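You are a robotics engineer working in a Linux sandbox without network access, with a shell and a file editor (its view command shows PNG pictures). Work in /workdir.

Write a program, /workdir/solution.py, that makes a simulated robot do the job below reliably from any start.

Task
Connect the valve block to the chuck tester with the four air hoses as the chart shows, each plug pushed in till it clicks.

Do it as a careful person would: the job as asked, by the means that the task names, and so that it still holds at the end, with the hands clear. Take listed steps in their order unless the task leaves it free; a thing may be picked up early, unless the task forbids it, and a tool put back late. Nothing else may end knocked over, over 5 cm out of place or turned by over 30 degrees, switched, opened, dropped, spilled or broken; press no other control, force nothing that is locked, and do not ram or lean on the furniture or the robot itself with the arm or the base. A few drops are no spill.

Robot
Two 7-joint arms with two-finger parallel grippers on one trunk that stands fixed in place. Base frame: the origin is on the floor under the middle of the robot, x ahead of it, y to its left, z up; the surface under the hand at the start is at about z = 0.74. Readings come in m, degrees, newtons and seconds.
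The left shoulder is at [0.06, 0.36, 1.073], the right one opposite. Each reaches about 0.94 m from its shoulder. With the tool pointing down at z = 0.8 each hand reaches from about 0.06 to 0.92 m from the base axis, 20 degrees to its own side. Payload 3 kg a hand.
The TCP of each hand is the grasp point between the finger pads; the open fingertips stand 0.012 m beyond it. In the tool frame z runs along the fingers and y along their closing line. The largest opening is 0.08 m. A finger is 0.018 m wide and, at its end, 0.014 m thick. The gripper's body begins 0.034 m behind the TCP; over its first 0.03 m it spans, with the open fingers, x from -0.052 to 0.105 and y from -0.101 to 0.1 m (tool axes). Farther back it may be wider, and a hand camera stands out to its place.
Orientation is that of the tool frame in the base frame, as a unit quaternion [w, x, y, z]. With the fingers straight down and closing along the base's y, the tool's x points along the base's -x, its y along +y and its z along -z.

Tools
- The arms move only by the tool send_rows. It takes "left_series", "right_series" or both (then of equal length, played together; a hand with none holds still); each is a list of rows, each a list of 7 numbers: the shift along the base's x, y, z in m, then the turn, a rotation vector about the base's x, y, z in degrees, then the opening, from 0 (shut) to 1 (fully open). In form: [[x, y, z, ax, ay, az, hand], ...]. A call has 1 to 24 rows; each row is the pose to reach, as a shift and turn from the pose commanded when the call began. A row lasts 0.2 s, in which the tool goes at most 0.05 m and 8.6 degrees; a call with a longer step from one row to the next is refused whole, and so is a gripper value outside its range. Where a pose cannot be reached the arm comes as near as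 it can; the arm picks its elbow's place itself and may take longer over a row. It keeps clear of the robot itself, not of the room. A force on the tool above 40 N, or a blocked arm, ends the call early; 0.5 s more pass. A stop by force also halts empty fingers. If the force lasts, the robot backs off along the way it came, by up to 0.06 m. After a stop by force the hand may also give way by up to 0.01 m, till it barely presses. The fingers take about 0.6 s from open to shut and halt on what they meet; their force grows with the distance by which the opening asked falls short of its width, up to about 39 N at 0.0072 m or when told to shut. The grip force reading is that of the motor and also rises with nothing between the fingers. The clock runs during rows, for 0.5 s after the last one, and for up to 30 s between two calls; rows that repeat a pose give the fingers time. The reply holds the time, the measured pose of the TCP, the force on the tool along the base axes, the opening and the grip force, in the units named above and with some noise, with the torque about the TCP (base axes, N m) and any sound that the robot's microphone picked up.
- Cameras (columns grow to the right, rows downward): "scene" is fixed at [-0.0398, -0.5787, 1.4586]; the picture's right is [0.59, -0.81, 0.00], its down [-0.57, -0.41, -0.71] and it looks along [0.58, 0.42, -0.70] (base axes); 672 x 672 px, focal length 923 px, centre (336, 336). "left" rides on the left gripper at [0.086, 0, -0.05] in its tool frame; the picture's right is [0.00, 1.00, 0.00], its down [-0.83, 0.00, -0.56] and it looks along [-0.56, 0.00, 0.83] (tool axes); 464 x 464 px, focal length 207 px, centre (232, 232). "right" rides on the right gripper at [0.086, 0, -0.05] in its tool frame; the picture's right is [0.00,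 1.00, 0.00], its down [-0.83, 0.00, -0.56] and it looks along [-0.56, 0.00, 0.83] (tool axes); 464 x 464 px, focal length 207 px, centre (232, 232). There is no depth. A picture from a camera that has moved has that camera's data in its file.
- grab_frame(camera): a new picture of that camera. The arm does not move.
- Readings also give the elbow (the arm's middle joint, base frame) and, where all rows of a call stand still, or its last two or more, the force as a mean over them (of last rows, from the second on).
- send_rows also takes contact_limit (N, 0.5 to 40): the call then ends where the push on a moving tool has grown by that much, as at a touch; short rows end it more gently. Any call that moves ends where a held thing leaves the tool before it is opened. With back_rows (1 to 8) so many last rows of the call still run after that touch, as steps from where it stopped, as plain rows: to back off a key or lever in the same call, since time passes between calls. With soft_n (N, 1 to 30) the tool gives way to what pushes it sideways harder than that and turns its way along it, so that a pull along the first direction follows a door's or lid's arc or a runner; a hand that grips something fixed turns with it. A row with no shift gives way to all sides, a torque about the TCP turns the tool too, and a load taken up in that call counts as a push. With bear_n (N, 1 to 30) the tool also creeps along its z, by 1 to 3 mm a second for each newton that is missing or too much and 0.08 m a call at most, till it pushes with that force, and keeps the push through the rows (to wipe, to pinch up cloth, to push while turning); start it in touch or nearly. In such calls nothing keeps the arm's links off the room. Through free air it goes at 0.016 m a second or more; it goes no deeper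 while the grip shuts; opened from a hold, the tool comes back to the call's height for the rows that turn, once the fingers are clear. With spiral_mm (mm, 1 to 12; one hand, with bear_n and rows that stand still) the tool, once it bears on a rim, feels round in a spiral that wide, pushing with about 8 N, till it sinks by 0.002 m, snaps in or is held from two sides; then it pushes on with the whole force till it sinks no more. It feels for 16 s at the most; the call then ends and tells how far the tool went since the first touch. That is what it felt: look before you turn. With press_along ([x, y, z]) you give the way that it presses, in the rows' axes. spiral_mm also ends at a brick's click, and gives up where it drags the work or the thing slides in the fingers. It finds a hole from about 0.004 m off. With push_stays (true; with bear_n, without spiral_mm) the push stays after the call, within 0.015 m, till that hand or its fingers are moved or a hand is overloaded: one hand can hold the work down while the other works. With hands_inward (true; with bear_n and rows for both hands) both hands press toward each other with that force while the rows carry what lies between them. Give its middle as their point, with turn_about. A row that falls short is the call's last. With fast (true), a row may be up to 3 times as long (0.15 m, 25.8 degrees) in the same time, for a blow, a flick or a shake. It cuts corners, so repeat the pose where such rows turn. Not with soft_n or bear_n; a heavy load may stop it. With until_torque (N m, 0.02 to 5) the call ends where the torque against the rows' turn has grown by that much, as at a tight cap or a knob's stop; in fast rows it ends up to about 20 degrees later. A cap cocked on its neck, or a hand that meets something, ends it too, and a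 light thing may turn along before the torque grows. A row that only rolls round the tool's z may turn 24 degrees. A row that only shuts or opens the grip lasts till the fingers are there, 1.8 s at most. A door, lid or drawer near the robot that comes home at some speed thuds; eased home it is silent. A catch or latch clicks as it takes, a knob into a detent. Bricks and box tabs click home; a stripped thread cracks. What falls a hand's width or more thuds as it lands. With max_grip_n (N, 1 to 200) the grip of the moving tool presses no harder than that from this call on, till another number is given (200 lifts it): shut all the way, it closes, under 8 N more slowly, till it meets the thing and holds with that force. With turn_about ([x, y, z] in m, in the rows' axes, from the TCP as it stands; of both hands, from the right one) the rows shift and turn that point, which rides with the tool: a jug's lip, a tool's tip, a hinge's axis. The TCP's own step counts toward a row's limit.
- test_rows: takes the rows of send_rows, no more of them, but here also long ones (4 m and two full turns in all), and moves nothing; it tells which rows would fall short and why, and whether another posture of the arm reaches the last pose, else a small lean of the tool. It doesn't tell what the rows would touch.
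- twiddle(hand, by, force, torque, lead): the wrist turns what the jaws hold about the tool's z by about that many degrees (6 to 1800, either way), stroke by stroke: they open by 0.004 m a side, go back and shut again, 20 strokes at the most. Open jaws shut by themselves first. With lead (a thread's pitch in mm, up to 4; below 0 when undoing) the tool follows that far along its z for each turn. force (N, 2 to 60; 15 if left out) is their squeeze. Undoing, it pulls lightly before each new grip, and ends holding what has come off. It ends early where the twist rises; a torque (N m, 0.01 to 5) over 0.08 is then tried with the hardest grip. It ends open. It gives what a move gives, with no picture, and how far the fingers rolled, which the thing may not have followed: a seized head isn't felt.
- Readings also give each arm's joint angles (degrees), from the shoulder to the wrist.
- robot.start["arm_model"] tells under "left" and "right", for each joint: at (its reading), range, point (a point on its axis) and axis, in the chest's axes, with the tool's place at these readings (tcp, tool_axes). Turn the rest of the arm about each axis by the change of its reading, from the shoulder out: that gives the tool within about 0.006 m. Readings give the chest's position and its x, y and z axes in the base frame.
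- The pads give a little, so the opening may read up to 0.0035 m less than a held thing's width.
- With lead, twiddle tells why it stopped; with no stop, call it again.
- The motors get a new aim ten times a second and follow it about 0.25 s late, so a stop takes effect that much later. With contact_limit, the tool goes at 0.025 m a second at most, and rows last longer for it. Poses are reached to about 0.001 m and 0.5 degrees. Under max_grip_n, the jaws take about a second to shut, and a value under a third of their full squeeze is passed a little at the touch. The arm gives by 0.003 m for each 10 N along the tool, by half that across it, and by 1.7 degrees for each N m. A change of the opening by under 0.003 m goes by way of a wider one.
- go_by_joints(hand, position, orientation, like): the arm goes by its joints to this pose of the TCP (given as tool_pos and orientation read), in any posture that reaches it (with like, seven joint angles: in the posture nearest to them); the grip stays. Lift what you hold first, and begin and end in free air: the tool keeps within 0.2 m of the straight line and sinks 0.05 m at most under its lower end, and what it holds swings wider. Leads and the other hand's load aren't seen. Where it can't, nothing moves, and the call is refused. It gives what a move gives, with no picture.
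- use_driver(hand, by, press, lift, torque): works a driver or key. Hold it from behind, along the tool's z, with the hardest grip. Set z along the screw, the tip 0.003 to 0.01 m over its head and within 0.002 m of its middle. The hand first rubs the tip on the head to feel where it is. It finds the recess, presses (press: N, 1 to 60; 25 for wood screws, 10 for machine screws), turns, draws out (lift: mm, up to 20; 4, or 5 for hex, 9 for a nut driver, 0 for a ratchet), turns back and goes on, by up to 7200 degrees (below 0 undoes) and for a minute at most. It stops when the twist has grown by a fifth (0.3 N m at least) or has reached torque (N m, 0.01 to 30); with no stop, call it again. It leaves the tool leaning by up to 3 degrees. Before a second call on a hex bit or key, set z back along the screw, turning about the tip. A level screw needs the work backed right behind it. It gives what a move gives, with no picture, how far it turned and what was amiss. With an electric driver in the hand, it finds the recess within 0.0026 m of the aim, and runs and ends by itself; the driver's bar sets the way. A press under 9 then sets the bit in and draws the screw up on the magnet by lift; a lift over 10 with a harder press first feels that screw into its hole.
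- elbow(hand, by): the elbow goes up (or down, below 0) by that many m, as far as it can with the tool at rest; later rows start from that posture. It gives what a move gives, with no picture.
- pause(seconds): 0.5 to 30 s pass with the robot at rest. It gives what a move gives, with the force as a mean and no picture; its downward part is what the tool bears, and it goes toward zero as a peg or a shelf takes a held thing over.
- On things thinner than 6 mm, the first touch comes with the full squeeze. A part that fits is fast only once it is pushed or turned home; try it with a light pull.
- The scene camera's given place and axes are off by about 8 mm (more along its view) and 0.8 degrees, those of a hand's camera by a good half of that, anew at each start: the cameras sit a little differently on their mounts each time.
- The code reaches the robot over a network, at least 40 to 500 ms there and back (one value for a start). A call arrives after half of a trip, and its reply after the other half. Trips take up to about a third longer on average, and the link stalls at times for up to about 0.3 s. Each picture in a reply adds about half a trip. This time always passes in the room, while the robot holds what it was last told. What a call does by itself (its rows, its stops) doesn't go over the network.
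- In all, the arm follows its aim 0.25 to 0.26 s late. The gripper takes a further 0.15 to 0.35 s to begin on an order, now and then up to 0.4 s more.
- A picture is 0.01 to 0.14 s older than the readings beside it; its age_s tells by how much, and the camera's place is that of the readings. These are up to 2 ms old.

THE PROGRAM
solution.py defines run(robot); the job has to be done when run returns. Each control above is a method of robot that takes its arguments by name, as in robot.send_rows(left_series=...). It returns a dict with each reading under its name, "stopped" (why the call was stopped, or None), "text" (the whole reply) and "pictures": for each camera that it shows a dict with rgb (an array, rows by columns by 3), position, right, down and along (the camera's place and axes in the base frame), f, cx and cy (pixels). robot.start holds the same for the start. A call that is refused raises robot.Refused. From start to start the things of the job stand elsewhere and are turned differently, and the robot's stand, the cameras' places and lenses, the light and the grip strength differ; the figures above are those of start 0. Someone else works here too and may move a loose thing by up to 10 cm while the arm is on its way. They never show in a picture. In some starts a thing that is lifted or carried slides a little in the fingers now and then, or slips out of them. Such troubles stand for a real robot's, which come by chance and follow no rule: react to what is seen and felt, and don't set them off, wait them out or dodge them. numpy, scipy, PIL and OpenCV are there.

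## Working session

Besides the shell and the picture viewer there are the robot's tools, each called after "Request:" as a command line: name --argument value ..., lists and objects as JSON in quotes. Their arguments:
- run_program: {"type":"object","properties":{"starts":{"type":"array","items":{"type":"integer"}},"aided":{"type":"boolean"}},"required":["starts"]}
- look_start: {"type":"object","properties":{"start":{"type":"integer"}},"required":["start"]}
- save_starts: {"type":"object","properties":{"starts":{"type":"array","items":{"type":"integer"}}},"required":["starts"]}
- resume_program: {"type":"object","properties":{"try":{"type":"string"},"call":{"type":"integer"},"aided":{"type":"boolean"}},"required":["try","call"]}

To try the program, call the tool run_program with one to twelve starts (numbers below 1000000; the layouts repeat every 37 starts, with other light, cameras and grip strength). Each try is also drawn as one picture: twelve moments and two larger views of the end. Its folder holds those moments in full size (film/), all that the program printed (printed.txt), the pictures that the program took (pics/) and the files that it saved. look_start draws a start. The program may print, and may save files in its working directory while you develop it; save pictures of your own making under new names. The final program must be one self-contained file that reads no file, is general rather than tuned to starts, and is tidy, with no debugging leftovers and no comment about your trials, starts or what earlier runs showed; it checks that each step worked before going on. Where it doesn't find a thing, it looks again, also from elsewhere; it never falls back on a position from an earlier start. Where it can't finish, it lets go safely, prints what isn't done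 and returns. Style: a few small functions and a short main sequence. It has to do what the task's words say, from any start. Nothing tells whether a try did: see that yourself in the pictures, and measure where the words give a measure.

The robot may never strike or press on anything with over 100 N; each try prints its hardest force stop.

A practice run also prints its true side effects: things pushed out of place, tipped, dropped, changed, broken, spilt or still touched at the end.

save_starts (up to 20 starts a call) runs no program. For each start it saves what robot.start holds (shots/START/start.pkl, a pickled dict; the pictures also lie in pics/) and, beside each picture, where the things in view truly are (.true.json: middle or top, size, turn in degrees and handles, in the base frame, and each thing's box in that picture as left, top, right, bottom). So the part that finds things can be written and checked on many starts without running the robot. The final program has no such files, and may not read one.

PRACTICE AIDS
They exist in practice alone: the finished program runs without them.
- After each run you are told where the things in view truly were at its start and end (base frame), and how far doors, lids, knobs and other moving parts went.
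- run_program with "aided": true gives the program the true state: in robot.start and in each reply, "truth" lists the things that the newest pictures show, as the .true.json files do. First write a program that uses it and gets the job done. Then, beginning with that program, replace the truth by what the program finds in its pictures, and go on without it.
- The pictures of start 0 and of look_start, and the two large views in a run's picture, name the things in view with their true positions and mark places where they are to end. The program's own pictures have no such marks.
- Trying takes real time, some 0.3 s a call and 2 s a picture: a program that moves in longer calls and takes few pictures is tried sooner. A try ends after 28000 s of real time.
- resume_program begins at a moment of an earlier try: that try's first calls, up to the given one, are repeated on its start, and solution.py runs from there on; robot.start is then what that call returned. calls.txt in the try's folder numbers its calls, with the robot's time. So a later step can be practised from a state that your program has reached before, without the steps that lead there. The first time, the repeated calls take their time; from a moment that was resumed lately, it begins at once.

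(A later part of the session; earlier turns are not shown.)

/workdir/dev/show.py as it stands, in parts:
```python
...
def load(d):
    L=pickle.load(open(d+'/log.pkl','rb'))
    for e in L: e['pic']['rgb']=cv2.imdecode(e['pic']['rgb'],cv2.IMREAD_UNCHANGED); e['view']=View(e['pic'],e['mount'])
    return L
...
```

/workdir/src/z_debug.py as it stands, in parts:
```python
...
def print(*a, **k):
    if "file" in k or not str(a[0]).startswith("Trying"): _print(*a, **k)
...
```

```bash
cd /workdir && cat src/f_work.py
```

```text
# ---------------------------------------------------------------- the steps

@dataclass
class Grip:
    """How to grip a lying plug: the TCP's place, the tool's angles and the opening."""
    place: np.ndarray
    angles: tuple
    opening: float


def grip_at(plug, heading, lean):
    tips_below = 0.012 * np.cos(np.radians(lean)) + 0.009 * np.sin(np.radians(lean))
    place = plug.middle - 0.006 * towards(heading) + (tips_below - 0.0062) * UP
    return Grip(place, (heading, lean, 0.0), 0.024 + 0.0007 * abs(wrap(heading - plug.heading)))


def plan_grip(bench, name, plug, filled=None, turns=(0, 14, -14, 28, -28)):
    """The plainest grip that there is room for, or None. Shutting fingers turn a plug into line."""
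    headings = [wrap(plug.heading + turn - bench.station.heading, 90 * SIDE[name]) for turn in turns]
    grips = [grip_at(plug, bench.station.heading + heading, min(lean + max(plug.pitch, 0), 45))
             for heading in headings if -40 < heading * SIDE[name] < 225 for lean in (20, 30, 37)]
    grips.sort(key=lambda grip: cramp(name, grip.place + 0.026 * UP, grip.angles))
    return next((grip for grip in grips if bench.has_room(grip.place, grip.angles, grip.opening, filled)), None)


def clutter(sight, colour, grip, shift=0.0):
    """How much hose the fingers would land on or close round, and how much of other hoses lies on their line."""
    view, masks = sight
    ground, gap = Row(np.r_[(grip.place + shift)[:2], PLUG_Z], grip.angles[0]), grip.opening / 2
    points = grid(ground.at(0.003), towards(ground.heading), towards(ground.heading + 90), 0.012, gap + 0.0145, 0.001)
    aside = ground.local(points[0])[:, 1]
    hoses = {name: view.sample(mask, points) for name, mask in masks.items()}
    every = sum(hoses.values())
    others = every - hoses[colour]
    under = max(every[:, side * aside > gap].mean() for side in (1, -1))
    between = 0.4 * others[:, abs(aside) < gap + 0.0005].max(axis=1).mean()
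    return max(under, between), others[:, abs(aside) < 0.007].mean()


def plan_landing(bench, sight, plug, grip):
    """The cost of the freest place along the plug's line to set the fingers down, and the shift to it."""
    choices = []
    for way in (1, -1):
        crossed = 0.0
        for ahead in np.linspace(0, 0.06, 13):
            shift = way * ahead * towards(plug.heading)
            if not bench.has_room(grip.place + shift, grip.angles, grip.opening):
                break
            taken, on_line = clutter(sight, plug.colour, grip, shift)
            crossed = max(crossed, on_line)
            sliding = 2 * ahead + (40 if way > 0 else 130) * ahead ** 2
            choices.append((taken + 8 * taken ** 2 + 2 * crossed + sliding, shift))
    return min(choices, key=lambda choice: choice[0])


def touch_down(arm, place):
    """Lowers the fingers gently to a place, or onto what lies there."""
    arm.go(place + 0.026 * UP)
    arm.stay()
    arm.move(place + 0.5 * (arm.aim - arm.pos), step=0.003, contact_limit=5)


def plan_rake(bench, name, sight, plug):
    """A free spot behind the hose near its plug, and the hand's pose that puts one fingertip there."""
    view, masks = sight
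    station = bench.station
    points = bench_grid(station, *station.local(plug.middle)[:2], 0.2, 0.25, 0.002)
    ahead, aside, _ = grid(np.zeros(3), [1, 0, 0], [0, 1, 0], 0.024, 0.008, 0.002).transpose(2, 0, 1)
    under = mean_over(view.sample(sum(masks.values()), points), 1.0 * (abs(ahead) < 0.011))
    before = mean_over(view.sample(masks[plug.colour], points), 1.0 * ((ahead < -0.009) & (abs(aside) < 0.005)))
    costs = np.linalg.norm(points - plug.at(-0.028) - 0.018 * towards(station.heading), axis=2) + 0.3 * under
    costs += bench.shunned(points)
    fit = (before > 0.25) & (under < 0.3)
    for spot in points[fit][np.argsort(costs[fit])]:
        for lean, roll in product((-15, -23, -30), (15, -15)):
            angles = station.heading + 180 * SIDE[name], lean, roll * SIDE[name]
            tips = attitude(*angles).apply([[0, 0.047, 0.012], [0, -0.047, 0.012]])
            place = np.r_[spot[:2], BENCH_Z + 0.0075] - tips[np.argmin(tips[:, 2])]
            if bench.has_room(place, angles, 0.08):
                return spot, place, angles
    raise Trouble(f"there is no way to get behind the {plug.colour} hose")


def rake(arm, bench, plug):
    """Draws a hose towards the robot with one fingertip, so that there is room to grip its plug."""
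    spot, place, angles = plan_rake(bench, arm.name, bench.sights[arm.name], plug)
    bench.touched.append(spot)
    inward = bench.station.local(spot)[0]
    way = min(max(inward + 0.14, 0.035) + 0.25 * np.linalg.norm(spot - plug.middle), inward + 0.215)
    arm.opening = 0.08
    arm.go(place + 0.1 * UP, angles)
    touch_down(arm, place)
    arm.move(arm.aim - way * towards(bench.station.heading), step=0.007, contact_limit=10)
    if arm.read("wrist_force") @ towards(bench.station.heading) > 3.5:
        arm.move(arm.aim + 0.04 * towards(bench.station.heading), step=0.005, contact_limit=10)


def look_down(arm, bench, pos, angles):
    """The view from a place just over the work, with its masks."""
    arm.opening = 0.08
    arm.go(arm.above(pos, angles, 0), angles)
    arm.stay()
    view = arm.look()
    return view, bench.masks(view)


def examine(arm, bench, plug):
    """Looks at a plug from the side and from above; returns it as it rests, and the view from above."""
    grip = plan_grip(bench, arm.name, plug)
    over = arm.above(grip.place, grip.angles, 0.1)
    beside = min((over + 0.085 * towards(plug.heading + turn) for turn in (90, -90)),
                 key=lambda pos: abs(bench.station.local(pos)[0] + 0.13))
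    (side_view, side_masks), (view, masks) = (look_down(arm, bench, pos, grip.angles) for pos in (beside, over))
    points = bench_grid(bench.station, *bench.station.local(plug.middle)[:2], 0.1, 0.1, 0.001)
    near = [other for colour in CHART for other in find_plugs(view, masks[colour], colour, points)]
    for other in near:
        if other.colour == plug.colour and np.linalg.norm(other.middle - plug.middle) < 0.04:
            return as_it_rests(other, view, side_view, side_masks[plug.colour]), with_tips(view, masks, near)
    raise Trouble("the plug is not seen where it lay")


def pick_up(arm, bench, plug, sight):
    """Grips a plug; returns where its middle is in the tool's axes."""
    grip = plan_grip(bench, arm.name, plug)
    if not grip:
        raise Trouble("there is no room to grip the plug")
    cost, shift = plan_landing(bench, sight, plug, grip)
    if cost > 0.9 + 0.08 * len(bench.tried[plug.colour, arm.name]):
        bench.crowded.add((plug.colour, arm.name))
        raise Trouble("other hoses lie too close to the plug")
    arm.opening = grip.opening
    arm.go(arm.above(grip.place + shift, grip.angles, 0.075), grip.angles)
    touch_down(arm, grip.place + shift)
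    if np.linalg.norm(shift) > 0.001:
        arm.move(arm.aim - shift, step=0.005, contact_limit=10)
    return shut_on(arm, plug)


def shut_on(arm, plug):
    """Shuts the fingers on a plug; returns where its middle is in the tool's axes."""
    opening = arm.opening
    arm.grip(0.0)
    if not arm.holds():
        arm.grip(opening + 0.004)
        raise Trouble("the fingers did not get the plug")
    return arm.rot.inv().apply(plug.middle - arm.pos) * [1, 0, 1]


def check_hold(arm):
    if not arm.holds():
        raise Trouble("the plug slipped out of the fingers")


def carry(arm, bench, port, held):
    """Brings the held plug before its port, as low as there is room for."""
    angles = port.heading, arm.lean, 0.0
    goal = port.at(-0.11, 0, 0.015)
    way = np.linspace(np.r_[arm.aim, arm.heading], np.r_[goal, port.heading], 15)
    rise = next((rise for rise in (0.0, 0.03) if all(
        bench.has_room(pose[:3] + rise * UP, (pose[3], arm.lean), 0.018) for pose in way)), 0.06)
    if rise:
        arm.go(arm.aim + rise * UP, step=0.015)
    arm.go(goal + rise * UP, angles, step=0.02)
    arm.go(port.at(-TIP_AHEAD - 0.015, 0, 0.004) - attitude(*angles).apply(held), step=0.015)
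    arm.stay()


def push_in(arm, bench, colour, held):
    """Feels the plug into its port and pushes till it clicks. Where it jams at the mouth, tips it up, then down."""
    end = colour, arm.name
    port = bench.port(*end)
    tip = held + TIP_AHEAD * arm.rot.inv().apply(towards(port.heading))
    check_hold(arm)
    arm.go(port.at(-0.004) - arm.rot.apply(tip) + 0.5 * (arm.aim - arm.pos))
    bench.clicked[end] = False
    force, leans = 22, [arm.lean + 11, arm.lean - 8]
    while True:
        arm.stay(bear_n=force, spiral_mm=6, press_along=towards(port.heading).tolist())
        arm.resync()
        if "snap" in str(arm.reply.get("heard")):
            break
        check_hold(arm)
        point = arm.pos + arm.rot.apply(tip)
        depth, aside, _ = port.local(point)
        if abs(aside) > 0.0035:
            raise Trouble("the plug slid off the rim of its port")
        if depth > 0.0065 and force < 30:
            force = 30
        elif depth < 0.012 and leans:
            angles = port.heading, leans.pop(0), 0.0
            arm.go(point - attitude(*angles).apply(tip), angles, step=0.002)
        else:
            raise Trouble("the plug did not click in")
    bench.clicked[end] = True
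    arm.grip(0.024)


def connect(arm, bench, plug):
    """Takes a plug from the bench to its port."""
    plug, sight = examine(arm, bench, plug)
    held = pick_up(arm, bench, plug, sight)
    below_pads = arm.pos[2] - grip_at(plug, arm.heading, arm.lean).place[2]
    level = arm.heading, max(arm.lean - plug.pitch, 16), 0.0
    arm.go(arm.above(arm.aim, level, 0.045), level, step=0.015)
    check_hold(arm)
    if below_pads > 0.005:
        raise Trouble("the fingers have only the top of the plug")
    if np.linalg.norm(arm.read("wrist_force")) > 8:
        raise Trouble("the hose is caught")
    carry(arm, bench, bench.port(plug.colour, arm.name), held)
    push_in(arm, bench, plug.colour, held)


def reconnect(arm, bench, plug):
    """Draws a plug that stands out of its port back, and pushes it in anew."""
    grip = grip_at(plug, plug.heading, 20)
    arm.opening = grip.opening
    arm.go(grip.place + 0.08 * UP, grip.angles)
    touch_down(arm, grip.place)
    held = shut_on(arm, plug)
    arm.go(arm.aim - 0.025 * towards(plug.heading), step=0.004)
    push_in(arm, bench, plug.colour, held)


def lay_aside(arm, bench, colour, ahead=0.0):
    """Lays a plug on a free part of the bench; the fingers hold it, or its hose that far behind it."""
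    station, (view, masks) = bench.station, bench.sights[arm.name]
    spots = bench_grid(station, -0.15, 0.22 * arm.side, 0.12, 0.12, 0.002)
    others = sum(view.sample(mask, spots) for name, mask in masks.items() if name != colour)
    room = np.minimum(0.002 * cv2.distanceTransform(np.uint8(others < 0.5), cv2.DIST_L2, 5), 0.05)
    spot = spots[peak(room - 5 * np.sum((spots - spots.mean(axis=(0, 1))) ** 2, axis=2))]
    heading = station.heading + 65 * arm.side
    grip = grip_at(Plug(colour, spot - ahead * towards(heading), heading, 1.0), heading, arm.lean)
    high = grip.place + np.clip(ahead, 0.045, 0.15) * UP
    if station.local(arm.aim)[0] > -0.1:
        arm.go(arm.aim - 0.04 * towards(station.heading), step=0.005)
    for place, angles in ((np.r_[arm.aim[:2], high[2]], (arm.heading, arm.lean, 0)), (high, grip.angles)):
        arm.move(arm.above(place, angles, 0), angles, step=0.005, contact_limit=6)
    touch_down(arm, np.r_[arm.aim[:2], grip.place[2] + 0.004])


def plan_stretch(bench, name, plug, sights, near):
    """A grip round a free stretch of a plug's hose, as near to a place as can be."""
    aside = abs(grid(np.zeros(3), [1, 0, 0], [0, 1, 0], 0.016, 0.028, 0.002)[..., 1])
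    stretches = []
    for (view, masks), heading in product(sights, range(0, 360, 15)):
        behind = np.r_[plug.middle[:2], HOSE_Z] - 0.15 * towards(heading)
        points = grid(behind, towards(heading), towards(heading + 90), 0.12, 0.2, 0.002)
        along = mean_over(view.sample(masks[plug.colour], points), 1.0 * (aside < 0.003))
        beside = mean_over(view.sample(sum(masks.values()), points), 1.0 * (aside > 0.007))
        inward, leftward, _ = bench.station.local(points).transpose(2, 0, 1)
        fit = (along > 0.7) & (beside < 0.25) & (inward > -0.32) & (abs(leftward * SIDE[name] - 0.13) < 0.2)
        costs = np.linalg.norm(points - near, axis=2) + 1.2 * beside - 0.05 * along + bench.shunned(points)
        stretches += [Plug(plug.colour, np.r_[point[:2], PLUG_Z], heading, cost)
                      for point, cost in zip(points[fit], costs[fit])]
    for stretch in sorted(stretches, key=lambda stretch: stretch.score):
        grip = plan_grip(bench, name, stretch, turns=(0,))
        if grip:
            return grip
    raise Trouble(f"no part of the {plug.colour} hose lies free")


def draw_out(arm, bench, plug):
    """Lifts a plug that is hidden or hemmed in out by its hose, and lays it aside."""
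    grip = plan_stretch(bench, arm.name, plug, bench.sights.values(), plug.middle)
    grip = plan_stretch(bench, arm.name, plug, [look_down(arm, bench, grip.place + 0.1 * UP, grip.angles)], grip.place)
    bench.touched.append(grip.place)
    arm.opening = 0.028
    arm.go(arm.above(grip.place, grip.angles, 0.1), grip.angles)
    touch_down(arm, grip.place)
    arm.grip(0.0)
    if not 0.003 < arm.read("width") < 0.008:
        raise Trouble("the fingers did not get the hose")
    lay_aside(arm, bench, plug.colour, np.linalg.norm(plug.middle - grip.place))
    let_go(arm)


def let_go(arm):
    """Lowers what the hand holds till it rests, opens the fingers and rises."""
    if arm.holds() and arm.aim[2] > PLUG_Z + 0.015:
        arm.move(np.r_[arm.aim[:2], PLUG_Z + 0.01], step=0.005, contact_limit=5)
    arm.grip(max(arm.opening, 0.024))
    arm.rise()


# ---------------------------------------------------------------- the job

def in_the_way(bench, plug, name):
    """How much of the other loose hoses lies on this one, or where it will be drawn along; plugs count most."""
    view, masks = bench.sights[name]
    points = bench_grid(bench.station, -0.15, 0.0, 0.18, 0.33, 0.002)
    from_plug, from_port = (np.linalg.norm((points - thing.middle)[..., :2], axis=2)
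                            for thing in (plug, bench.port(plug.colour, name)))
    loose = {colour for colour, _ in bench.open_ends()} - {plug.colour}
    others = sum((view.sample(masks[colour], points) for colour in loose), np.zeros(from_plug.shape))
    own = np.uint8((view.sample(masks[plug.colour], points) > 0.5) & (from_plug < 0.3))
    own[peak(-from_plug)] = own[peak(-from_port)] = 1
    pieces = cv2.connectedComponents(own)[1]
    last = peak(from_plug * (pieces == pieces[peak(-from_plug)]))
    covered = (0.3 - from_plug[last]) * cv2.dilate(others, np.ones((7, 7)))[last]
    hull = cv2.fillConvexPoly(np.zeros(own.shape), cv2.convexHull(cv2.findNonZero(own)), 1)
    swept = cv2.dilate(hull, np.ones((9, 9)))
    return 2.5 * min(covered, 0.3) + 0.00067 * np.sum(swept * (others + 6 * cv2.erode(others, np.ones((4, 4)))))


def effort(bench, plugs, end):
    """How awkward it is to take this plug next."""
    colour, name = end
    plug, port = plugs[end], bench.port(*end).middle
    landing = plan_landing(bench, bench.sights[name], plug, plan_grip(bench, name, plug))[0]
    cost = 2 * max(landing, end in bench.crowded) + in_the_way(bench, plug, name)
    other = plugs.get(other_end(end))
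    if other:
        cost += 0.15 + 2 * max(np.linalg.norm(other.middle - port) - 0.4, 0)
    return cost + np.linalg.norm(plug.middle - port) + 0.2 * max(bench.tried[end].count(connect) - 1, 0)


def needed_step(bench, end, plug):
    """What has to be done next with this plug."""
    tried = bench.tried[end]
    if end in bench.proud:
        return reconnect
    if not plug.score or tried[-2:] == [connect, connect]:
        return draw_out
    if not plan_grip(bench, end[1], plug):
        return draw_out if (bench.seated or tried.count(rake) >= 3) and tried[-1:] != [draw_out] else rake
    tight = not bench.seated and not plan_grip(bench, end[1], plug, bench.open_ends(), (0, 14, -14))
    return rake if tight and tried.count(rake) < 3 else connect


def next_step(bench, plugs):
    """The next step and its plug. A hemmed-in plug is freed before other hoses are led over it."""
    def rank(end):
        inward, leftward, _ = bench.station.local(plugs[end].middle)
        if steps[end] is not connect:
            return bench.tried[end].count(steps[end]), inward
        if bench.seated and steps.get(other_end(end)) in (rake, draw_out) and not bench.tried[end].count(connect):
            return -1, inward
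        before_ports = bench.seated and inward > -0.13 and abs(leftward) < 0.2 and len(bench.tried[end]) < 4
        return 2.5, effort(bench, plugs, end) - (10 if before_ports else 0)

    steps = {end: needed_step(bench, end, plug) for end, plug in plugs.items()}
    end = min(plugs, key=rank)
    return steps[end], end


def plug_all(arms, bench):
    """Works until every plug is seen home in its port, or has had its share of tries."""
    while plugs := {end: plug for end, plug in overlook(arms, bench).items() if len(bench.tried[end]) < 14}:
        step, end = next_step(bench, plugs)
        arm = arms[end[1]]
        bench.tried[end].append(step)
        try:
            step(arm, bench, plugs[end])
        except Trouble as trouble:
            print(f"Trying again with the {end[0]} hose: {trouble}.")
            if arm.holds():
                with suppress(Trouble):
                    lay_aside(arm, bench, end[0])
            let_go(arm)
        park(arm, bench)


def run(robot):
    arms = {name: Arm(robot, name) for name in SIDE}
    bench = Bench()
    try:
        survey(arms, bench)
        plug_all(arms, bench)
    except (Trouble, robot.Refused) as trouble:
        print(f"Giving up: {trouble}.")
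        for arm in arms.values():
            let_go(arm)
    undone = [f"{colour} in {CHART[colour][name == 'right']}" for colour, name in [*bench.open_ends(), *bench.proud]]
    print(f"Not plugged in: {', '.join(undone)}." if undone else "All eight plugs have clicked in and are seen home.")
```

```bash
cd /workdir && cat src/z_debug.py src/t_bury.py src/t_perch.py; cat dev/sec.sh; ls dev; ls runs/040_start371
```

```text
# ================================================================ DEBUG (not in the final file)
import pickle as _pk, traceback as _tb
_LOG, _F = [], open("log.txt", "w")
def _say(*a): print(*a, file=_F, flush=True)
def _r(x, k=1000): return np.round(np.asarray(x, float) * k, 1).tolist()
_N = [0, 0]; _AIM = [np.zeros(3)]
_send = Arm.send
def _send2(self, poses, **o):
    _AIM[0] = poses[-1][0]; return _send(self, poses, **o)
Arm.send = _send2
class _Robot:
    def __init__(self, robot): self._robot, self.start, self.Refused = robot, robot.start, robot.Refused
    def __getattr__(self, name):
        def call(**kw):
            try: r = getattr(self._robot, name)(**kw); _N[0] += 1
            except self.Refused as e: _say("REFUSED", name, e); _S.append("REF"); raise
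            if name == "grab_frame":
                _INFO["truth"] = [t for t in (r.get("truth") or []) if "plug" in t["name"]]; return r
            h = "left" if "left_series" in kw or kw.get("hand") == "left" else "right"
            opt = {k: v for k, v in kw.items() if "series" not in k}
            if name != "test_rows":
                _say(f"   #{_N[0]} t{r.get('clock')} {name[:4]} {h[0]} n{len(kw.get(h + '_series', []))} pos{_r(r[h + '_tool_pos'])} e{_r(r[h + '_tool_pos'] - _AIM[0])} F{r[h + '_wrist_force']} M{r[h + '_moment']} w{r[h + '_width']} j{np.round(r[h + '_joint angles']).astype(int).tolist()}", opt or "", r.get("heard") or "", (r["stopped"] or "")[:70])
            if name == "go_by_joints": _S.append("J")
            if kw.get("bear_n") and "snap" not in str(r.get("heard")): _S.append(f"({kw['bear_n']}:{(r[h + '_tool_pos'][0] - _AIM[0][0]) * 1000:.0f},{(r[h + '_tool_pos'][2] - _AIM[0][2]) * 1000:.0f})")
            if "passed its limit" in (r["stopped"] or ""): _S.append(f"F@{_N[0]}")
            return r
        return call
_snap = Arm.snap
_TAG = ["start"]
def _snap2(self):
    p = _snap(self); _N[1] += 1
    _LOG.append(dict(tag=_TAG[-1], n=_N[0], arm=self.name, pic={k: (cv2.imencode(".png", np.asarray(v))[1] if k == "rgb" else v) for k, v in p.items()}, mount=self.mount, pos=self.pos, rot=self.rot.as_quat(), width=self.read("width"), info=dict(_INFO)))
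    return p
Arm.snap = _snap2
_INFO = {}
def _wrap(name):
    f = globals()[name]
    def g(*a, **k):
        arm = next((x for x in a if isinstance(x, Arm)), None); plug = next((x for x in a if isinstance(x, Plug)), None)
        bench = next((x for x in a if isinstance(x, Bench)), None)
        if bench and bench.station: _INFO.update(station=(bench.station.middle, bench.station.heading), seated=list(bench.seated), blocks={n: (b.middle, b.heading) for n, b in bench.blocks.items()})
        if plug: _INFO.update(colour=plug.colour)
        if name == "check_hold": pass
        if name not in ("plan_landing", "check_hold", "port_gap", "effort"): _say(f"{name} @{_N[0]}", arm.name if arm else "", f"{plug.colour} {_r(bench.station.local(plug.middle)[:2])} h{plug.heading} s{plug.score:.2f}" if plug and bench else "")
        _TAG.append(name)
        if name == "rake": _S.append(f"~{plug.colour[0]}{arm.name[0].upper()}")
        if name == "draw_out": _S.append(f"^{plug.colour[0]}{arm.name[0].upper()}")
        if name == "reconnect": _S.append(f"RE{plug.colour[0]}{arm.name[0].upper()}")
        if name == "examine": _S.append(f"{plug.colour[0]}{arm.name[0].upper()}"); _TAG[-1] = "pick_up"
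        try:
            r = f(*a, **k)
        except Trouble as t:
            _say(f"!! {name}: {t}"); _S.append(f"!{name}@{_N[0]}") if not _S or not _S[-1].endswith(f"@{_N[0]}") else 0; raise
        finally: _TAG.pop()
        if name == "examine" and r[0].middle[2] > PLUG_Z + 1e-6 or name == "examine" and r[0].pitch:
            _S[-1] += f"<{(r[0].middle[2] - PLUG_Z) * 1000:.0f},{r[0].pitch:.0f}>"; _say("   rests", _S[-1], [(t["centre"], t["tilt"]) for t in _INFO["truth"] if t["name"].startswith(plug.colour)])
        if name == "pick_up": _say("   held", _r(r)); _INFO.update(held=r)
        if name == "plan_landing" and _TAG[-1] == "pick_up":
            d = r[1] @ towards(plug.heading) * 1000; _say("   landing", round(r[0], 2), round(d))
            if abs(d) > 1: _S[-1] += f"{d:+.0f}"
        if name == "port_gap" and (r is None or abs(r) > 0.0025): _say("   gap", a[1], None if r is None else _r(r))
        if name == "effort": _say("   effort", a[2], round(r, 2))
        if name == "overlook": _say("   ", " ".join(f"{c[0]}{n[0].upper()}{np.round(bench.station.local(p.middle)[:2] * 1000).astype(int).tolist()}h{p.heading % 360}s{p.score:.2f}" for (c, n), p in r.items()))
        return r
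    globals()[name] = g
_S = []
for _n in ("examine", "draw_out", "reconnect", "effort", "port_gap", "rake", "pick_up", "carry", "push_in", "lay_aside", "connect", "overlook", "measure_block", "check_hold", "plan_landing"):
    if _n in globals(): _wrap(_n)
_run = run
_print = print
def print(*a, **k):
    if "file" in k or not str(a[0]).startswith("Trying"): _print(*a, **k)
def run(robot):
    try: _run(_Robot(robot))
    except Exception: _say(_tb.format_exc()); print(_tb.format_exc()[-400:])
    finally:
        _pk.dump(_LOG, open("log.pkl", "wb")); print(" ".join(_S)); _say("SUMMARY", " ".join(_S))

# ---- stress test: one plug is laid before the ports, and other hoses are led over it
_next_step = next_step
_V = {}
def misplace(arm, bench, plug):
    rng = _V["rng"]
    pick_up(arm, bench, *examine(arm, bench, plug))
    arm.go(arm.above(arm.aim, (arm.heading, arm.lean), 0.045), step=0.015); check_hold(arm)
    st = bench.station
    spot = st.at(rng.uniform(-0.125, -0.085), arm.side * rng.uniform(0.06, 0.14)); spot[2] = PLUG_Z
    heading = st.heading + arm.side * rng.uniform(20, 80)
    for lean in (arm.lean, 30, 37):
        grip = grip_at(Plug(plug.colour, spot, heading, 1.0), heading, lean)
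        if bench.has_room(grip.place, grip.angles, 0.024): break
    else:
        spot = spot - 0.025 * towards(st.heading); grip = grip_at(Plug(plug.colour, spot, heading, 1.0), heading, 30)
    arm.go(grip.place + 0.06 * UP, grip.angles, step=0.02)
    touch_down(arm, grip.place + 0.003 * UP)
    let_go(arm)
    _V["end"] = plug.colour, arm.name
    _S.append(f"[{plug.colour[0]}{arm.name[0].upper()}]")
def next_step(bench, plugs):
    if "rng" not in _V:
        rng = _V["rng"] = np.random.default_rng(int(bench.station.middle[0] * 1e7) % 100003)
        _V["side"], _V["count"] = ("left", "right")[rng.integers(2)], rng.integers(2, 4)
    if "end" not in _V:
        mine = {e: p for e, p in plugs.items() if e[1] == _V["side"]}
        step, end = _next_step(bench, plugs)
        if step is connect:
            step, end = _next_step(bench, mine)
        return (misplace if step is connect else step), end
    if not _V.get("free"):
        mine = {e: p for e, p in plugs.items() if e[1] == _V["side"] and e != _V["end"]}
        if mine and sum(e[1] == _V["side"] for e in bench.seated) < _V["count"]:
            return _next_step(bench, mine)
        _V["free"] = True; bench.tried[_V["end"]].clear(); _S.append("|")
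    return _next_step(bench, plugs)

# ---- stress test: plugs are laid on other hoses or plugs, or bent upward, and then have to be connected
_next_step = next_step
_V = {"n": 0}
def misplace(arm, bench, plug):
    rng = _V["rng"]; kind = (_V["n"] + _V["k"]) % 3; _V["n"] += 1
    pick_up(arm, bench, *examine(arm, bench, plug))
    arm.go(arm.above(arm.aim, (arm.heading, arm.lean), 0.045), step=0.015); check_hold(arm)
    view, masks = bench.sights[arm.name]
    pts = bench_grid(bench.station, *bench.station.local(plug.middle)[:2], 0.07, 0.05, 0.002)
    oth = sum(view.sample(m, pts) for c, m in masks.items() if c != plug.colour)
    loc = bench.station.local(pts); oth = oth * (loc[..., 0] < -0.11) * (loc[..., 0] > -0.24)
    fat = cv2.erode(oth, np.ones((6, 6))) > 0.9; oth = oth > 0.9
    h = arm.heading
    if kind == 2 or not oth.any():
        lean = arm.lean + rng.uniform(20, 32); kind = 2
        g = grip_at(plug, h, lean)
        arm.go(arm.above(g.place, g.angles, 0.05), g.angles); arm.move(g.place + 0.003 * UP, step=0.003, contact_limit=8); arm.stay(10)
    else:
        sel = fat if kind == 1 and fat.any() else oth
        spot = pts[sel][rng.integers(sel.sum())]
        g = grip_at(Plug(plug.colour, spot - rng.choice([0.022, 0.012, 0.0] if kind == 0 else [0.022, 0.018]) * towards(h), h, 1), h, arm.lean)
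        arm.go(arm.above(g.place, g.angles, 0.045), g.angles, step=0.02); touch_down(arm, g.place + 0.009 * UP)
    arm.grip(0.024); let_go(arm)
    _V["end"] = plug.colour, arm.name
    _S.append(f"[{kind}]")
def next_step(bench, plugs):
    if "rng" not in _V:
        _V["rng"] = np.random.default_rng(int(bench.station.middle[0] * 1e7) % 100003); _V["k"] = int(_V["rng"].integers(3))
    end = _V.pop("end", None)
    if end in plugs and plugs[end].score and plan_grip(bench, end[1], plugs[end]):
        _V.setdefault("done", set()).add(end); return connect, end
    step, end = _next_step(bench, plugs)
    if step is connect and _V["n"] < 5 and end not in _V.get("done", ()): return misplace, end
    return step, end
#!/bin/bash
# sec.sh run from to  : log lines of calls from..to
awk -v a=$2 -v b=$3 '{ if (match($0,/^ +#[0-9]+/)) n=substr($1,2)+0; if (n>=a && n<=b) print }' runs/$1/log.txt | sed "s/ j\[[^]]*\]//; s/ send//; s/'//g; s/, /,/g" | cut -c1-${4:-190}
ba0.py
ba_left.pkl
ba_right.pkl
base.py
cmp.py
col.pkl
col.py
col2.py
cov.py
dbg1.py
ed.py
ev.py
ev2.py
ev_new.pkl
ev_old.pkl
fit_dbg.py
fit_dbg2.py
fit_dbg3.py
geo.py
hook.py
ik.py
land.py
layouts.pkl
layouts.py
miss.py
mk_set.py
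mm.py
multi.py
nxt.py
plug_dbg.py
seat_dbg.py
sec.sh
set.pkl
show.py
side.py
spot.py
st2.py
stat.py
state.py
stereo.pkl
stereo.py
stripe.py
survey_0.pkl
survey_1.pkl
survey_10.pkl
survey_11.pkl
survey_12.pkl
survey_13.pkl
survey_14.pkl
survey_15.pkl
survey_2.pkl
survey_22.pkl
survey_27.pkl
survey_28.pkl
survey_29.pkl
survey_3.pkl
survey_4.pkl
survey_5.pkl
survey_6.pkl
survey_7.pkl
survey_8.pkl
survey_9.pkl
calls.txt
film
film.png
log.pkl
log.txt
pics
printed.txt
solution.py
```

```bash
cd /workdir && dev/sec.sh 040_start371 375 395 220; echo ------; dev/sec.sh 040_start391 72 86 220
```

```text
   #375 t709.4 l n1 pos[393.5,263.9,855.1] e[-1.7,-0.6,-1.1] F[-0.8,-0.4,-0.3] M[0.0,0.04,0.0] w0.0801   
   #377 t710.8 l n3 pos[312.3,262.5,857.3] e[2.0,1.0,1.1] F[0.9,0.0,-0.5] M[-0.02,0.02,0.02] w0.0801   
   #378 t711.6 l n1 pos[312.4,262.3,857.2] e[2.1,0.8,1.0] F[-0.1,0.4,0.5] M[0.0,-0.01,0.0] w0.0801   
pick_up @379 left green [-267.6,225.4] h92 s0.94
   landing 0.0 0
   #380 t713.7 l n1 pos[307.8,260.6,832.8] e[1.4,-0.3,1.6] F[0.5,0.3,0.4] M[-0.02,0.0,0.0] w0.0238   
   #381 t714.7 l n2 pos[305.4,261.4,782.4] e[2.0,0.5,0.2] F[-0.4,-0.5,0.5] M[0.0,0.02,0.0] w0.0238   
   #382 t715.5 l n1 pos[305.6,261.6,782.7] e[2.2,0.7,0.5] F[-0.1,-0.6,0.0] M[-0.01,0.02,0.03] w0.0238   
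   #383 t717.9 l n9 pos[301.7,260.7,756.2] e[-0.5,0.1,0.3] F[-0.1,-0.6,0.4] M[0.01,0.0,-0.01] w0.0238 {contact_limit: 5}  
   #384 t719.3 l n3 pos[301.7,260.8,756.1] e[-0.5,0.2,0.2] F[0.3,0.2,-0.7] M[-0.04,-0.01,0.0] w0.0175   
   held [2.9,0.0,9.7]
   #385 t720.7 l n4 pos[300.4,260.9,800.8] e[-1.8,0.3,-0.1] F[-0.2,0.8,-0.5] M[0.01,0.0,0.03] w0.0175   
carry @385 left 
   #386 t724.1 l n14 pos[461.7,93.8,800.4] e[0.9,2.4,0.5] F[-0.5,-0.5,0.5] M[-0.03,-0.03,-0.01] w0.0156   
   #387 t725.5 l n4 pos[520.7,92.1,796.9] e[1.0,0.9,-0.1] F[0.5,-0.1,0.1] M[-0.03,0.0,-0.01] w0.0154   
   #388 t726.3 l n1 pos[520.6,92.0,796.9] e[0.9,0.8,-0.1] F[0.0,0.1,-0.3] M[0.02,0.0,-0.01] w0.0154   
push_in @388 left 
   #389 t727.1 l n1 pos[530.1,91.3,792.4] e[-0.2,0.5,-0.6] F[-0.1,0.4,-0.3] M[-0.03,-0.04,0.01] w0.0154   
   #390 t732.0 l n1 pos[543.6,90.1,790.7] e[13.3,-0.7,-2.3] F[-0.7,0.8,0.1] M[0.01,0.11,0.02] w0.0154 {bear_n: 22,spiral_mm: 6,press_along: [0.9999971359099105,-0.002393359976273741,0.0]}  stopped in row 1 (left hand): i
   #391 t741.8 l n1 pos[557.9,90.3,795.0] e[14.3,0.2,4.3] F[0.0,-0.4,-1.2] M[-0.04,0.04,0.05] w0.0154 {bear_n: 30,spiral_mm: 6,press_along: [0.9999971359099105,-0.002393359976273741,0.0]} snap stopped in row 1 (left hand
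   #392 t743.2 l n3 pos[557.9,90.3,794.9] e[0.0,0.0,-0.1] F[0.3,-0.4,-0.3] M[0.03,-0.02,-0.02] w0.0242   
   #393 t746.6 l n14 pos[539.4,91.3,858.7] e[-0.3,0.1,-1.3] F[0.6,0.0,-0.8] M[0.04,0.0,0.04] w0.0242 {contact_limit: 5}  
   #394 t751.6 l n22 pos[539.8,90.3,968.8] e[0.1,-0.9,-1.2] F[0.4,0.1,0.9] M[0.0,0.02,0.0] w0.0242 {contact_limit: 5}  
   #395 t754.8 l n13 pos[491.4,196.5,983.1] e[1.1,0.3,-2.0] F[0.0,0.0,-0.5] M[-0.03,0.02,0.03] w0.0242   
------
   #72 t159.8 r n2 pos[541.7,-253.0,795.1] e[0.9,-1.2,-1.3] F[-0.2,-0.2,0.2] M[-0.02,0.0,-0.01] w0.0801   
   #73 t160.9 r n1 pos[541.2,-253.8,794.7] e[0.4,-2.0,-1.7] F[0.2,0.6,0.1] M[-0.02,0.0,0.02] w0.0801   
   #74 t163.7 r n9 pos[540.3,-251.5,771.5] e[-0.3,-0.7,0.2] F[-0.6,0.0,0.1] M[-0.01,0.01,-0.01] w0.0801 {contact_limit: 5}  
   #75 t169.7 r n18 pos[415.7,-250.4,771.3] e[0.2,-0.0,-0.0] F[0.2,0.2,-0.1] M[0.0,-0.02,-0.01] w0.0801 {contact_limit: 10}  
   #76 t174.7 r n20 pos[390.5,-226.2,859.7] e[-1.3,-0.5,-0.3] F[0.7,0.0,1.2] M[0.01,0.01,0.04] w0.0801 {contact_limit: 5}  
   #77 t180.1 r n22 pos[391.9,-225.2,970.3] e[0.1,0.5,0.3] F[0.9,0.2,-0.2] M[0.02,0.0,0.0] w0.0801 {contact_limit: 5}  
   #78 t182.0 r n5 pos[439.5,-269.2,1000.3] e[-0.1,-0.3,0.3] F[0.6,0.5,0.5] M[0.02,0.01,-0.01] w0.0801   
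overlook @78  
    rL[-187,134]h108s0.95 rR[-136,-336]h286s0.93 bL[-239,276]h83s0.94 bR[-293,-202]h262s0.94 yL[-9,227]h73s0.79 yR[-153,-229]h265s0.96 gL[-166,134]h98s0.95 gR[-156,-343]h276s0.84
   effort (red,left) 3.08
   effort (red,right) 2.32
   effort (blue,left) 2.14
   effort (blue,right) 2.3
   effort (yellow,right) 6.7
   effort (green,left) 2.53
   effort (green,right) 3.42
rake @80 left yellow [-8.7,226.7] h73 s0.79
   #81 t188.4 l n7 pos[556.6,141.1,866.8] e[0.1,0.0,-1.3] F[0.7,0.3,-0.7] M[-0.01,0.0,-0.02] w0.0798   
   #82 t189.8 l n2 pos[557.7,141.3,841.2] e[1.2,0.2,47.1] F[-0.3,-0.6,0.2] M[0.01,-0.02,0.0] w0.0798   stopped in row 2 (left hand): the force on the tool passed its limit a
!! rake: the left hand stopped short of [0.556 0.141 0.794]
   #83 t191.3 l n3 pos[557.9,141.4,840.8] e[0.2,0.1,-0.4] F[0.3,-0.6,-0.6] M[-0.01,0.0,-0.04] w0.0798   
   #84 t193.3 l n5 pos[547.5,147.1,858.6] e[0.6,-0.1,-1.4] F[0.2,0.6,-0.6] M[-0.01,-0.01,0.04] w0.0798 {contact_limit: 5}  
   #85 t198.7 l n22 pos[547.4,147.2,968.8] e[0.5,-0.0,-1.2] F[-0.1,0.8,-0.2] M[0.0,-0.02,-0.05] w0.0798 {contact_limit: 5}  
   #86 t201.1 l n7 pos[440.9,250.4,1001.1] e[-0.6,-0.7,1.1] F[1.0,-0.6,-0.1] M[0.02,0.02,0.01] w0.0798   
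```

```bash
cd /workdir && grep -n "#8[0-3] " runs/040_start391/log.txt | cut -c1-330; sed -n 78,86p runs/040_start391/calls.txt | cut -c1-400; cat runs/040_start391/printed.txt | head -20; grep -n "#391 " runs/040_start371/log.txt | cut -c1-400; ls runs/040_start391/film; ls runs/040_start391/pics | wc -l
```

```text
97:   #81 t188.4 send l n7 pos[556.6, 141.1, 866.8] e[0.1, 0.0, -1.3] F[0.7, 0.3, -0.7] M[-0.01, 0.0, -0.02] w0.0798 j[0, 21, 26, 146, 18, -19, 0]   
98:   #82 t189.8 send l n2 pos[557.7, 141.3, 841.2] e[1.2, 0.2, 47.1] F[-0.3, -0.6, 0.2] M[0.01, -0.02, 0.0] w0.0798 j[1, 26, 25, 144, 17, -23, -1]   stopped in row 2 (left hand): the force on the tool passed its limit a
100:   #83 t191.3 send l n3 pos[557.9, 141.4, 840.8] e[0.2, 0.1, -0.4] F[0.3, -0.6, -0.6] M[-0.01, 0.0, -0.04] w0.0798 j[1, 26, 25, 144, 17, -23, -1]   
78 182.0 s send_rows
79 182.5 s grab_frame
80 183.2 s grab_frame
81 188.4 s send_rows
82 189.8 s send_rows
83 191.3 s send_rows
84 193.3 s send_rows
85 198.7 s send_rows
86 201.1 s send_rows
All eight plugs have clicked in and are seen home.
~rL J ~gL J ~yR ~yL F@82 J ~yL ~yL J yL [2] yL yR-40 [0] yR-15 !pick_up@189 rR+30 [1] rR<16,7> gR [2] gR yR J gL+20 [0] gL rL J bL bR
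483:   #391 t741.8 send l n1 pos[557.9, 90.3, 795.0] e[14.3, 0.2, 4.3] F[0.0, -0.4, -1.2] M[-0.04, 0.04, 0.05] w0.0154 j[-10, 36, 34, 125, -72, 24, -98] {'bear_n': 30, 'spiral_mm': 6, 'press_along': [0.9999971359099105, -0.002393359976273741, 0.0]} snap stopped in row 1 (left hand): the force on the tool passed its limit a
00_0s.png
01_37s.png
02_76s.png
03_114s.png
04_170s.png
05_243s.png
06_347s.png
07_486s.png
08_672s.png
09_789s.png
10_924s.png
11_1033s.png
182
```

```bash
cd /workdir && cat dev/mm.py dev/multi.py; grep -l "passed its limit" runs/0[23]*/log.txt | wc -l; for f in runs/03[0-9]*/log.txt runs/04*/log.txt; do grep -H "passed its limit" $f | cut -c1-140; done | grep -v bear_n | head -40
```

```text
import sys; sys.path.insert(0,'dev')
exec(open('dev/show.py').read().split("if __name__")[0])
ims=[]
for a in sys.argv[1:]:
    d,lo,hi=(a.split(':')+['0','9999'])[:3]; L=[e for e in load('runs/'+d) if int(lo)<=e['n']<=int(hi) and e['tag']=='overlook']
    P=[]; last=-99
    for x,y in zip(L,L[1:]):
        if x['arm']=='left' and y['n']==x['n']+1: P+=[x,y]
    ims+=maps(P,0.002)
geo.sheet(ims,'v/a.png',cols=4 if len(ims)>12 else 3)
import sys; sys.argv_=sys.argv[1:]; sys.path.insert(0,'dev')
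import importlib.util
exec(open('dev/show.py').read().split("if __name__")[0])
ims=[]
for a in sys.argv_:
    d,lo,hi=a.split(':'); L=[e for e in load('runs/'+d) if int(lo)<=e['n']<=int(hi)]
    for e in L:
        if e['tag']=='pick_up':
            im=e['pic']['rgb'][100:380,92:372].copy(); cv2.putText(im,f"{d[9:]} {e['info'].get('colour')}@{e['n']}",(3,14),0,.5,(255,255,255)); ims.append(im)
geo.sheet(ims,'v/a.png',cols=6)
12
runs/030_start14/log.txt:   #149 t287.6 send r n13 pos[486.8, -274.3, 928.9] e[-1.3, 31.5, -31.4] F[1.8, 5.9, -9.1] w0.08 j[-9, -6, 24, 149,
runs/030_start14/log.txt:   #150 t289.2 send r n3 pos[488.4, -283.9, 927.2] e[-1.7, 85.5, -72.4] F[2.3, 7.3, -8.6] w0.08 j[-9, -5, 23, 148, 
runs/030_start14/log.txt:   #151 t290.6 go_b r n0 pos[489.1, -287.3, 922.9] e[-1.0, 82.1, -76.7] F[3.5, 14.6, -15.1] w0.08 j[-10, -3, 23, 14
runs/030_start14/log.txt:   #152 t291.7 send r n16 pos[487.8, -284.8, 921.5] e[-2.3, 84.6, -78.1] F[2.7, 14.4, -13.2] w0.08 j[-10, -1, 23, 1
runs/030_start14/log.txt:   #153 t292.9 go_b r n0 pos[489.8, -283.5, 921.8] e[-0.3, 85.9, -77.8] F[3.6, 16.1, -13.4] w0.08 j[-10, 0, 23, 142
runs/030_start14/log.txt:   #154 t294.0 send r n14 pos[487.8, -279.5, 921.6] e[-2.3, 89.9, -78.0] F[3.0, 12.9, -10.9] w0.08 j[-9, 1, 23, 140
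runs/030_start14/log.txt:   #155 t295.2 go_b r n0 pos[488.0, -277.8, 918.9] e[-2.1, 91.6, -80.7] F[2.5, 14.3, -9.7] w0.08 j[-9, 1, 22, 140, 
runs/032_start203/log.txt:   #89 t192.5 send r n4 pos[474.1, -373.8, 769.4] e[1.1, -0.1, -31.6] F[0.5, 0.4, -0.7] M[0.01, 0.0, 0.04] w0.0171
runs/038_start306/log.txt:   #446 t1201.0 send r n1 pos[656.8, -148.2, 794.0] e[0.9, -7.9, 2.2] F[-2.9, 1.5, -0.9] M[0.0, -0.06, 0.01] w0.01
runs/040_start371/log.txt:   #391 t741.8 send l n1 pos[557.9, 90.3, 795.0] e[14.3, 0.2, 4.3] F[0.0, -0.4, -1.2] M[-0.04, 0.04, 0.05] w0.0154
runs/040_start391/log.txt:   #82 t189.8 send l n2 pos[557.7, 141.3, 841.2] e[1.2, 0.2, 47.1] F[-0.3, -0.6, 0.2] M[0.01, -0.02, 0.0] w0.0798 
```

```bash
cd /workdir && sed -n 92,112p runs/040_start391/log.txt | cut -c1-260; python - <<'E'
import pickle,cv2,numpy as np
L=pickle.load(open('runs/040_start391/log.pkl','rb'))
for e in L:
    if 78<=e['n']<=90: print(e['n'],e['tag'],e['arm'],e['info'].get('station'))
e=[e for e in L if e['n']==79][0]
im=cv2.imdecode(e['pic']['rgb'],1)[...,::-1]
f=cv2.imread('runs/040_start391/film/04_170s.png')
im=cv2.resize(im,(f.shape[0],f.shape[0]))
cv2.imwrite('v/a.png',np.hstack([im,f]))
E
```

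```text
   effort ('blue', 'right') 2.3
   effort ('yellow', 'right') 6.7
   effort ('green', 'left') 2.53
   effort ('green', 'right') 3.42
rake @80 left yellow [-8.7, 226.7] h73 s0.79
   #81 t188.4 send l n7 pos[556.6, 141.1, 866.8] e[0.1, 0.0, -1.3] F[0.7, 0.3, -0.7] M[-0.01, 0.0, -0.02] w0.0798 j[0, 21, 26, 146, 18, -19, 0]   
   #82 t189.8 send l n2 pos[557.7, 141.3, 841.2] e[1.2, 0.2, 47.1] F[-0.3, -0.6, 0.2] M[0.01, -0.02, 0.0] w0.0798 j[1, 26, 25, 144, 17, -23, -1]   stopped in row 2 (left hand): the force on the tool passed its limit a
!! rake: the left hand stopped short of [0.556 0.141 0.794]
   #83 t191.3 send l n3 pos[557.9, 141.4, 840.8] e[0.2, 0.1, -0.4] F[0.3, -0.6, -0.6] M[-0.01, 0.0, -0.04] w0.0798 j[1, 26, 25, 144, 17, -23, -1]   
   #84 t193.3 send l n5 pos[547.5, 147.1, 858.6] e[0.6, -0.1, -1.4] F[0.2, 0.6, -0.6] M[-0.01, -0.01, 0.04] w0.0798 j[-1, 22, 27, 148, 16, -21, 1] {'contact_limit': 5}  
   #85 t198.7 send l n22 pos[547.4, 147.2, 968.8] e[0.5, -0.0, -1.2] F[-0.1, 0.8, -0.2] M[0.0, -0.02, -0.05] w0.0798 j[-53, 3, 81, 149, 23, -3, -1] {'contact_limit': 5}  
   #86 t201.1 send l n7 pos[440.9, 250.4, 1001.1] e[-0.6, -0.7, 1.1] F[1.0, -0.6, -0.1] M[0.02, 0.02, 0.01] w0.0798 j[-40, -26, 53, 144, 24, 65, -4]   
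   #87 t203.4 go_b l n0 pos[441.1, 251.4, 1000.0] e[-0.4, 0.3, 0.0] F[-0.4, -0.2, 0.3] M[-0.04, 0.0, 0.04] w0.0798 j[0, -16, 14, 145, 7, 60, 9] {'hand': 'left', 'position': [0.44148832427047807, 0.25111567094263026, 0.9999526917672789], 'like': [-5.0, -10.0, 2
   #88 t204.6 send l n1 pos[441.2, 250.8, 1000.4] e[-0.3, -0.3, 0.4] F[0.1, -0.1, -0.3] M[-0.05, -0.01, -0.02] w0.0798 j[0, -16, 15, 145, 7, 61, 10]   
overlook @88  
    rL[-186, 134]h108s0.95 rR[-136, -337]h286s0.93 bL[-239, 276]h83s0.95 bR[-293, -202]h262s0.95 yL[-9, 226]h74s0.78 yR[-153, -229]h265s0.95 gL[-166, 134]h98s0.95 gR[-156, -343]h276s0.84
   effort ('red', 'left') 3.07
   effort ('red', 'right') 2.29
   effort ('blue', 'left') 2.15
   effort ('blue', 'right') 2.24
   effort ('yellow', 'right') 6.54
79 overlook left (array([ 0.57055825, -0.00934729,  0.78495269]), np.float64(-0.20477589485412534))
80 overlook right (array([ 0.57055825, -0.00934729,  0.78495269]), np.float64(-0.20477589485412534))
89 overlook left (array([ 0.57055825, -0.00934729,  0.78495269]), np.float64(-0.20477589485412534))
90 overlook right (array([ 0.57055825, -0.00934729,  0.78495269]), np.float64(-0.20477589485412534))
```

View /workdir/v/a.png

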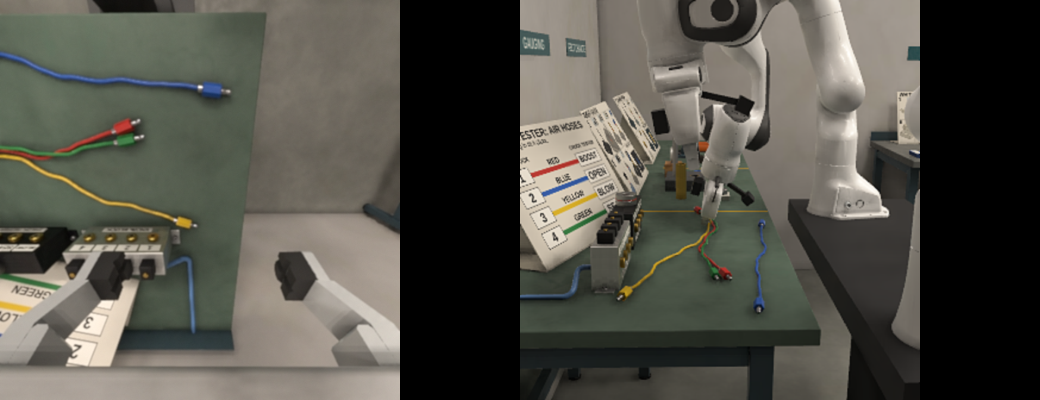

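```bash
cd /workdir && cat dev/state.py dev/show.py | head -70; python - <<'E'
import json,glob
d=json.load(open(glob.glob('start0/pics/000_scene*.json')[0])); print(str(d)[:600])
for f in glob.glob('shots/21/pics/*scene.true.json'):
    for t in json.load(open(f)) if isinstance(json.load(open(f)),list) else json.load(open(f)).get('things',[]):
        print({k:v for k,v in t.items() if k!='box'})
E
```

```text
"""prints a harness that presets the survey of a run (from its saved pictures)"""
import sys, json, glob, numpy as np
from PIL import Image
src=''.join(open(f).read() for f in sorted(glob.glob('src/[a-g]_*.py')))
exec(src)
d='runs/'+sys.argv[1]+'/pics/'
def pic(f):
    j=json.load(open(f.replace('.png','.json'))); j={k:(np.array(v) if isinstance(v,list) else v) for k,v in j.items()}
    j['rgb']=np.asarray(Image.open(f).convert('RGB')); return j
L=sorted(glob.glob(d+'*_left.png'))[1:]; R=sorted(glob.glob(d+'*_right.png'))[1:]
st=spot_station([View(pic(L[0]),np.zeros(6)),View(pic(R[0]),np.zeros(6))])
out={}
for n,F in (('left',L),('right',R)):
    b,m=fit_block([pic(f) for f in F[1:6]],st.block(n)); out[n]=(b.middle.tolist(),float(b.heading),m.tolist())
print(f'''
_STATE = {out!r}
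def survey(arms, bench):
    for n, (mid, h, m) in _STATE.items():
        bench.blocks[n], arms[n].mount = Row(np.array(mid), h), np.array(m)
    left, right = bench.blocks["left"].middle, bench.blocks["right"].middle
    bench.station = Row((left + right) / 2, np.degrees(np.arctan2(right[0] - left[0], left[1] - right[1])))
    for arm in arms.values():
        arm.opening = 0.08
        park(arm, bench)
    views = {{name: arm.look() for name, arm in arms.items()}}
    bench.clicked = {{end: True for end in bench.open_ends() if port_gap(views[end[1]], end[0], bench.port(*end)) is not None}}
    _say("preset", bench.clicked)
''')
import sys,pickle; sys.path.insert(0,'dev'); sys.path.insert(0,'.')
import geo,os,numpy as np,cv2
src=''.join(open(f).read() for f in sorted(__import__('glob').glob('src/[a-g]_*.py')))
exec(src)
def load(d):
    L=pickle.load(open(d+'/log.pkl','rb'))
    for e in L: e['pic']['rgb']=cv2.imdecode(e['pic']['rgb'],cv2.IMREAD_UNCHANGED); e['view']=View(e['pic'],e['mount'])
    return L
def maps(L,step=0.0015):
    O=[e for e in L if e['tag']=='overlook']; ims=[]
    for a,b in zip(O[::2],O[1::2]):
        st=Row(*a['info']['station'])
        im=np.hstack([e['view'].sample(e['view'].rgb,grid(st.at(-0.125,0.19*SIDE[e['arm']],-0.037),[-1,0,0],[0,-1,0],0.195,0.19,step)) for e in (a,b)])
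        cv2.putText(im,f"@{a['n']}",(3,14),0,.5,(255,255,255)); ims.append(im)
    return ims
if __name__=='__main__':
    L=load(sys.argv[1]); what=sys.argv[2]
    lo,hi=(int(x) for x in sys.argv[3:5]) if len(sys.argv)>3 else (0,1e9)
    L=[e for e in L if lo<=e['n']<=hi]
    if what=='maps': geo.sheet(maps(L,0.0017),'v/a.png',cols=4)
    else:
        ims=[]
        for e in L:
            if e['tag'] in what.split(','):
                im=e['pic']['rgb'][120:400,92:372].copy(); cv2.putText(im,f"{e['tag']}@{e['n']}",(3,14),0,.5,(255,255,255)); ims.append(im)
        geo.sheet(ims,'v/a.png',cols=6)
{'position': [-0.0398, -0.5787, 1.4586], 'right': [0.5855, -0.8107, 0.0], 'down': [-0.5674, -0.4098, -0.7142], 'along': [0.579, 0.4182, -0.6999], 'f': 923.2, 'cx': 336.0, 'cy': 336.0, 'age_s': 0.096}
{'name': 'red air hose', 'centre': [0.459, -0.105, 0.744], 'corners': [[0.436, 0.115, 0.748], [0.496, -0.323, 0.748], [0.496, -0.323, 0.748], [0.436, 0.115, 0.748]], 'top_z': 0.748}
{'name': 'red hose plug', 'centre': [0.435, 0.139, 0.748], 'size': [0.016, 0.018, 0.051], 'yaw': -177.0, 'tilt': 90, 'foot_top_z': [0.74, 0.756]}
{'name': 'red hose plug', 'centre': [0.499, -0.347, 0.748], 'size': [0.016, 0.018, 0.051], 'yaw': -166.0, 'tilt': 90, 'foot_top_z': [0.74, 0.756]}
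{'name': 'blue air hose', 'centre': [0.304, 0.027, 0.744], 'corners': [[0.278, -0.192, 0.748], [0.278, -0.192, 0.748], [0.329, 0.247, 0.748], [0.329, 0.247, 0.748]], 'top_z': 0.748}
{'name': 'blue hose plug', 'centre': [0.332, 0.271, 0.748], 'size': [0.016, 0.018, 0.051], 'yaw': -174.0, 'tilt': 90, 'foot_top_z': [0.74, 0.756]}
{'name': 'blue hose plug', 'centre': [0.275, -0.216, 0.748], 'size': [0.016, 0.018, 0.051], 'yaw': -177.0, 'tilt': 90, 'foot_top_z': [0.74, 0.756]}
{'name': 'yellow air hose', 'centre': [0.532, 0.002, 0.744], 'corners': [[0.53, -0.217, 0.748], [0.53, -0.217, 0.748], [0.562, 0.22, 0.748], [0.562, 0.22, 0.748]], 'top_z': 0.748}
{'name': 'yellow hose plug', 'centre': [0.567, 0.244, 0.748], 'size': [0.016, 0.018, 0.051], 'yaw': 172.0, 'tilt': 90, 'foot_top_z': [0.74, 0.756]}
{'name': 'yellow hose plug', 'centre': [0.533, -0.242, 0.748], 'size': [0.016, 0.018, 0.051], 'yaw': -170.0, 'tilt': 90, 'foot_top_z': [0.74, 0.756]}
{'name': 'green air hose', 'centre': [0.456, -0.116, 0.749], 'corners': [[0.438, -0.334, 0.748], [0.438, -0.334, 0.748], [0.506, 0.099, 0.748], [0.506, 0.099, 0.748]], 'top_z': 0.756}
{'name': 'green hose plug', 'centre': [0.511, 0.123, 0.748], 'size': [0.016, 0.018, 0.051], 'yaw': 167.0, 'tilt': 90, 'foot_top_z': [0.736, 0.76]}
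{'name': 'green hose plug', 'centre': [0.438, -0.359, 0.748], 'size': [0.016, 0.018, 0.051], 'yaw': 1.0, 'tilt': 90, 'foot_top_z': [0.736, 0.76]}
{'name': 'hose chart', 'centre': [0.757, -0.131, 0.873], 'size': [0.42, 0.193, 0.265], 'yaw': -108.0, 'tilt': 0, 'foot_top_z': [0.74, 1.005]}
{'name': 'brass height sleeve', 'centre': [0.49, -0.51, 0.794], 'size': [0.032, 0.032, 0.108], 'yaw': -90.0, 'tilt': 0, 'foot_top_z': [0.74, 0.848]}
```

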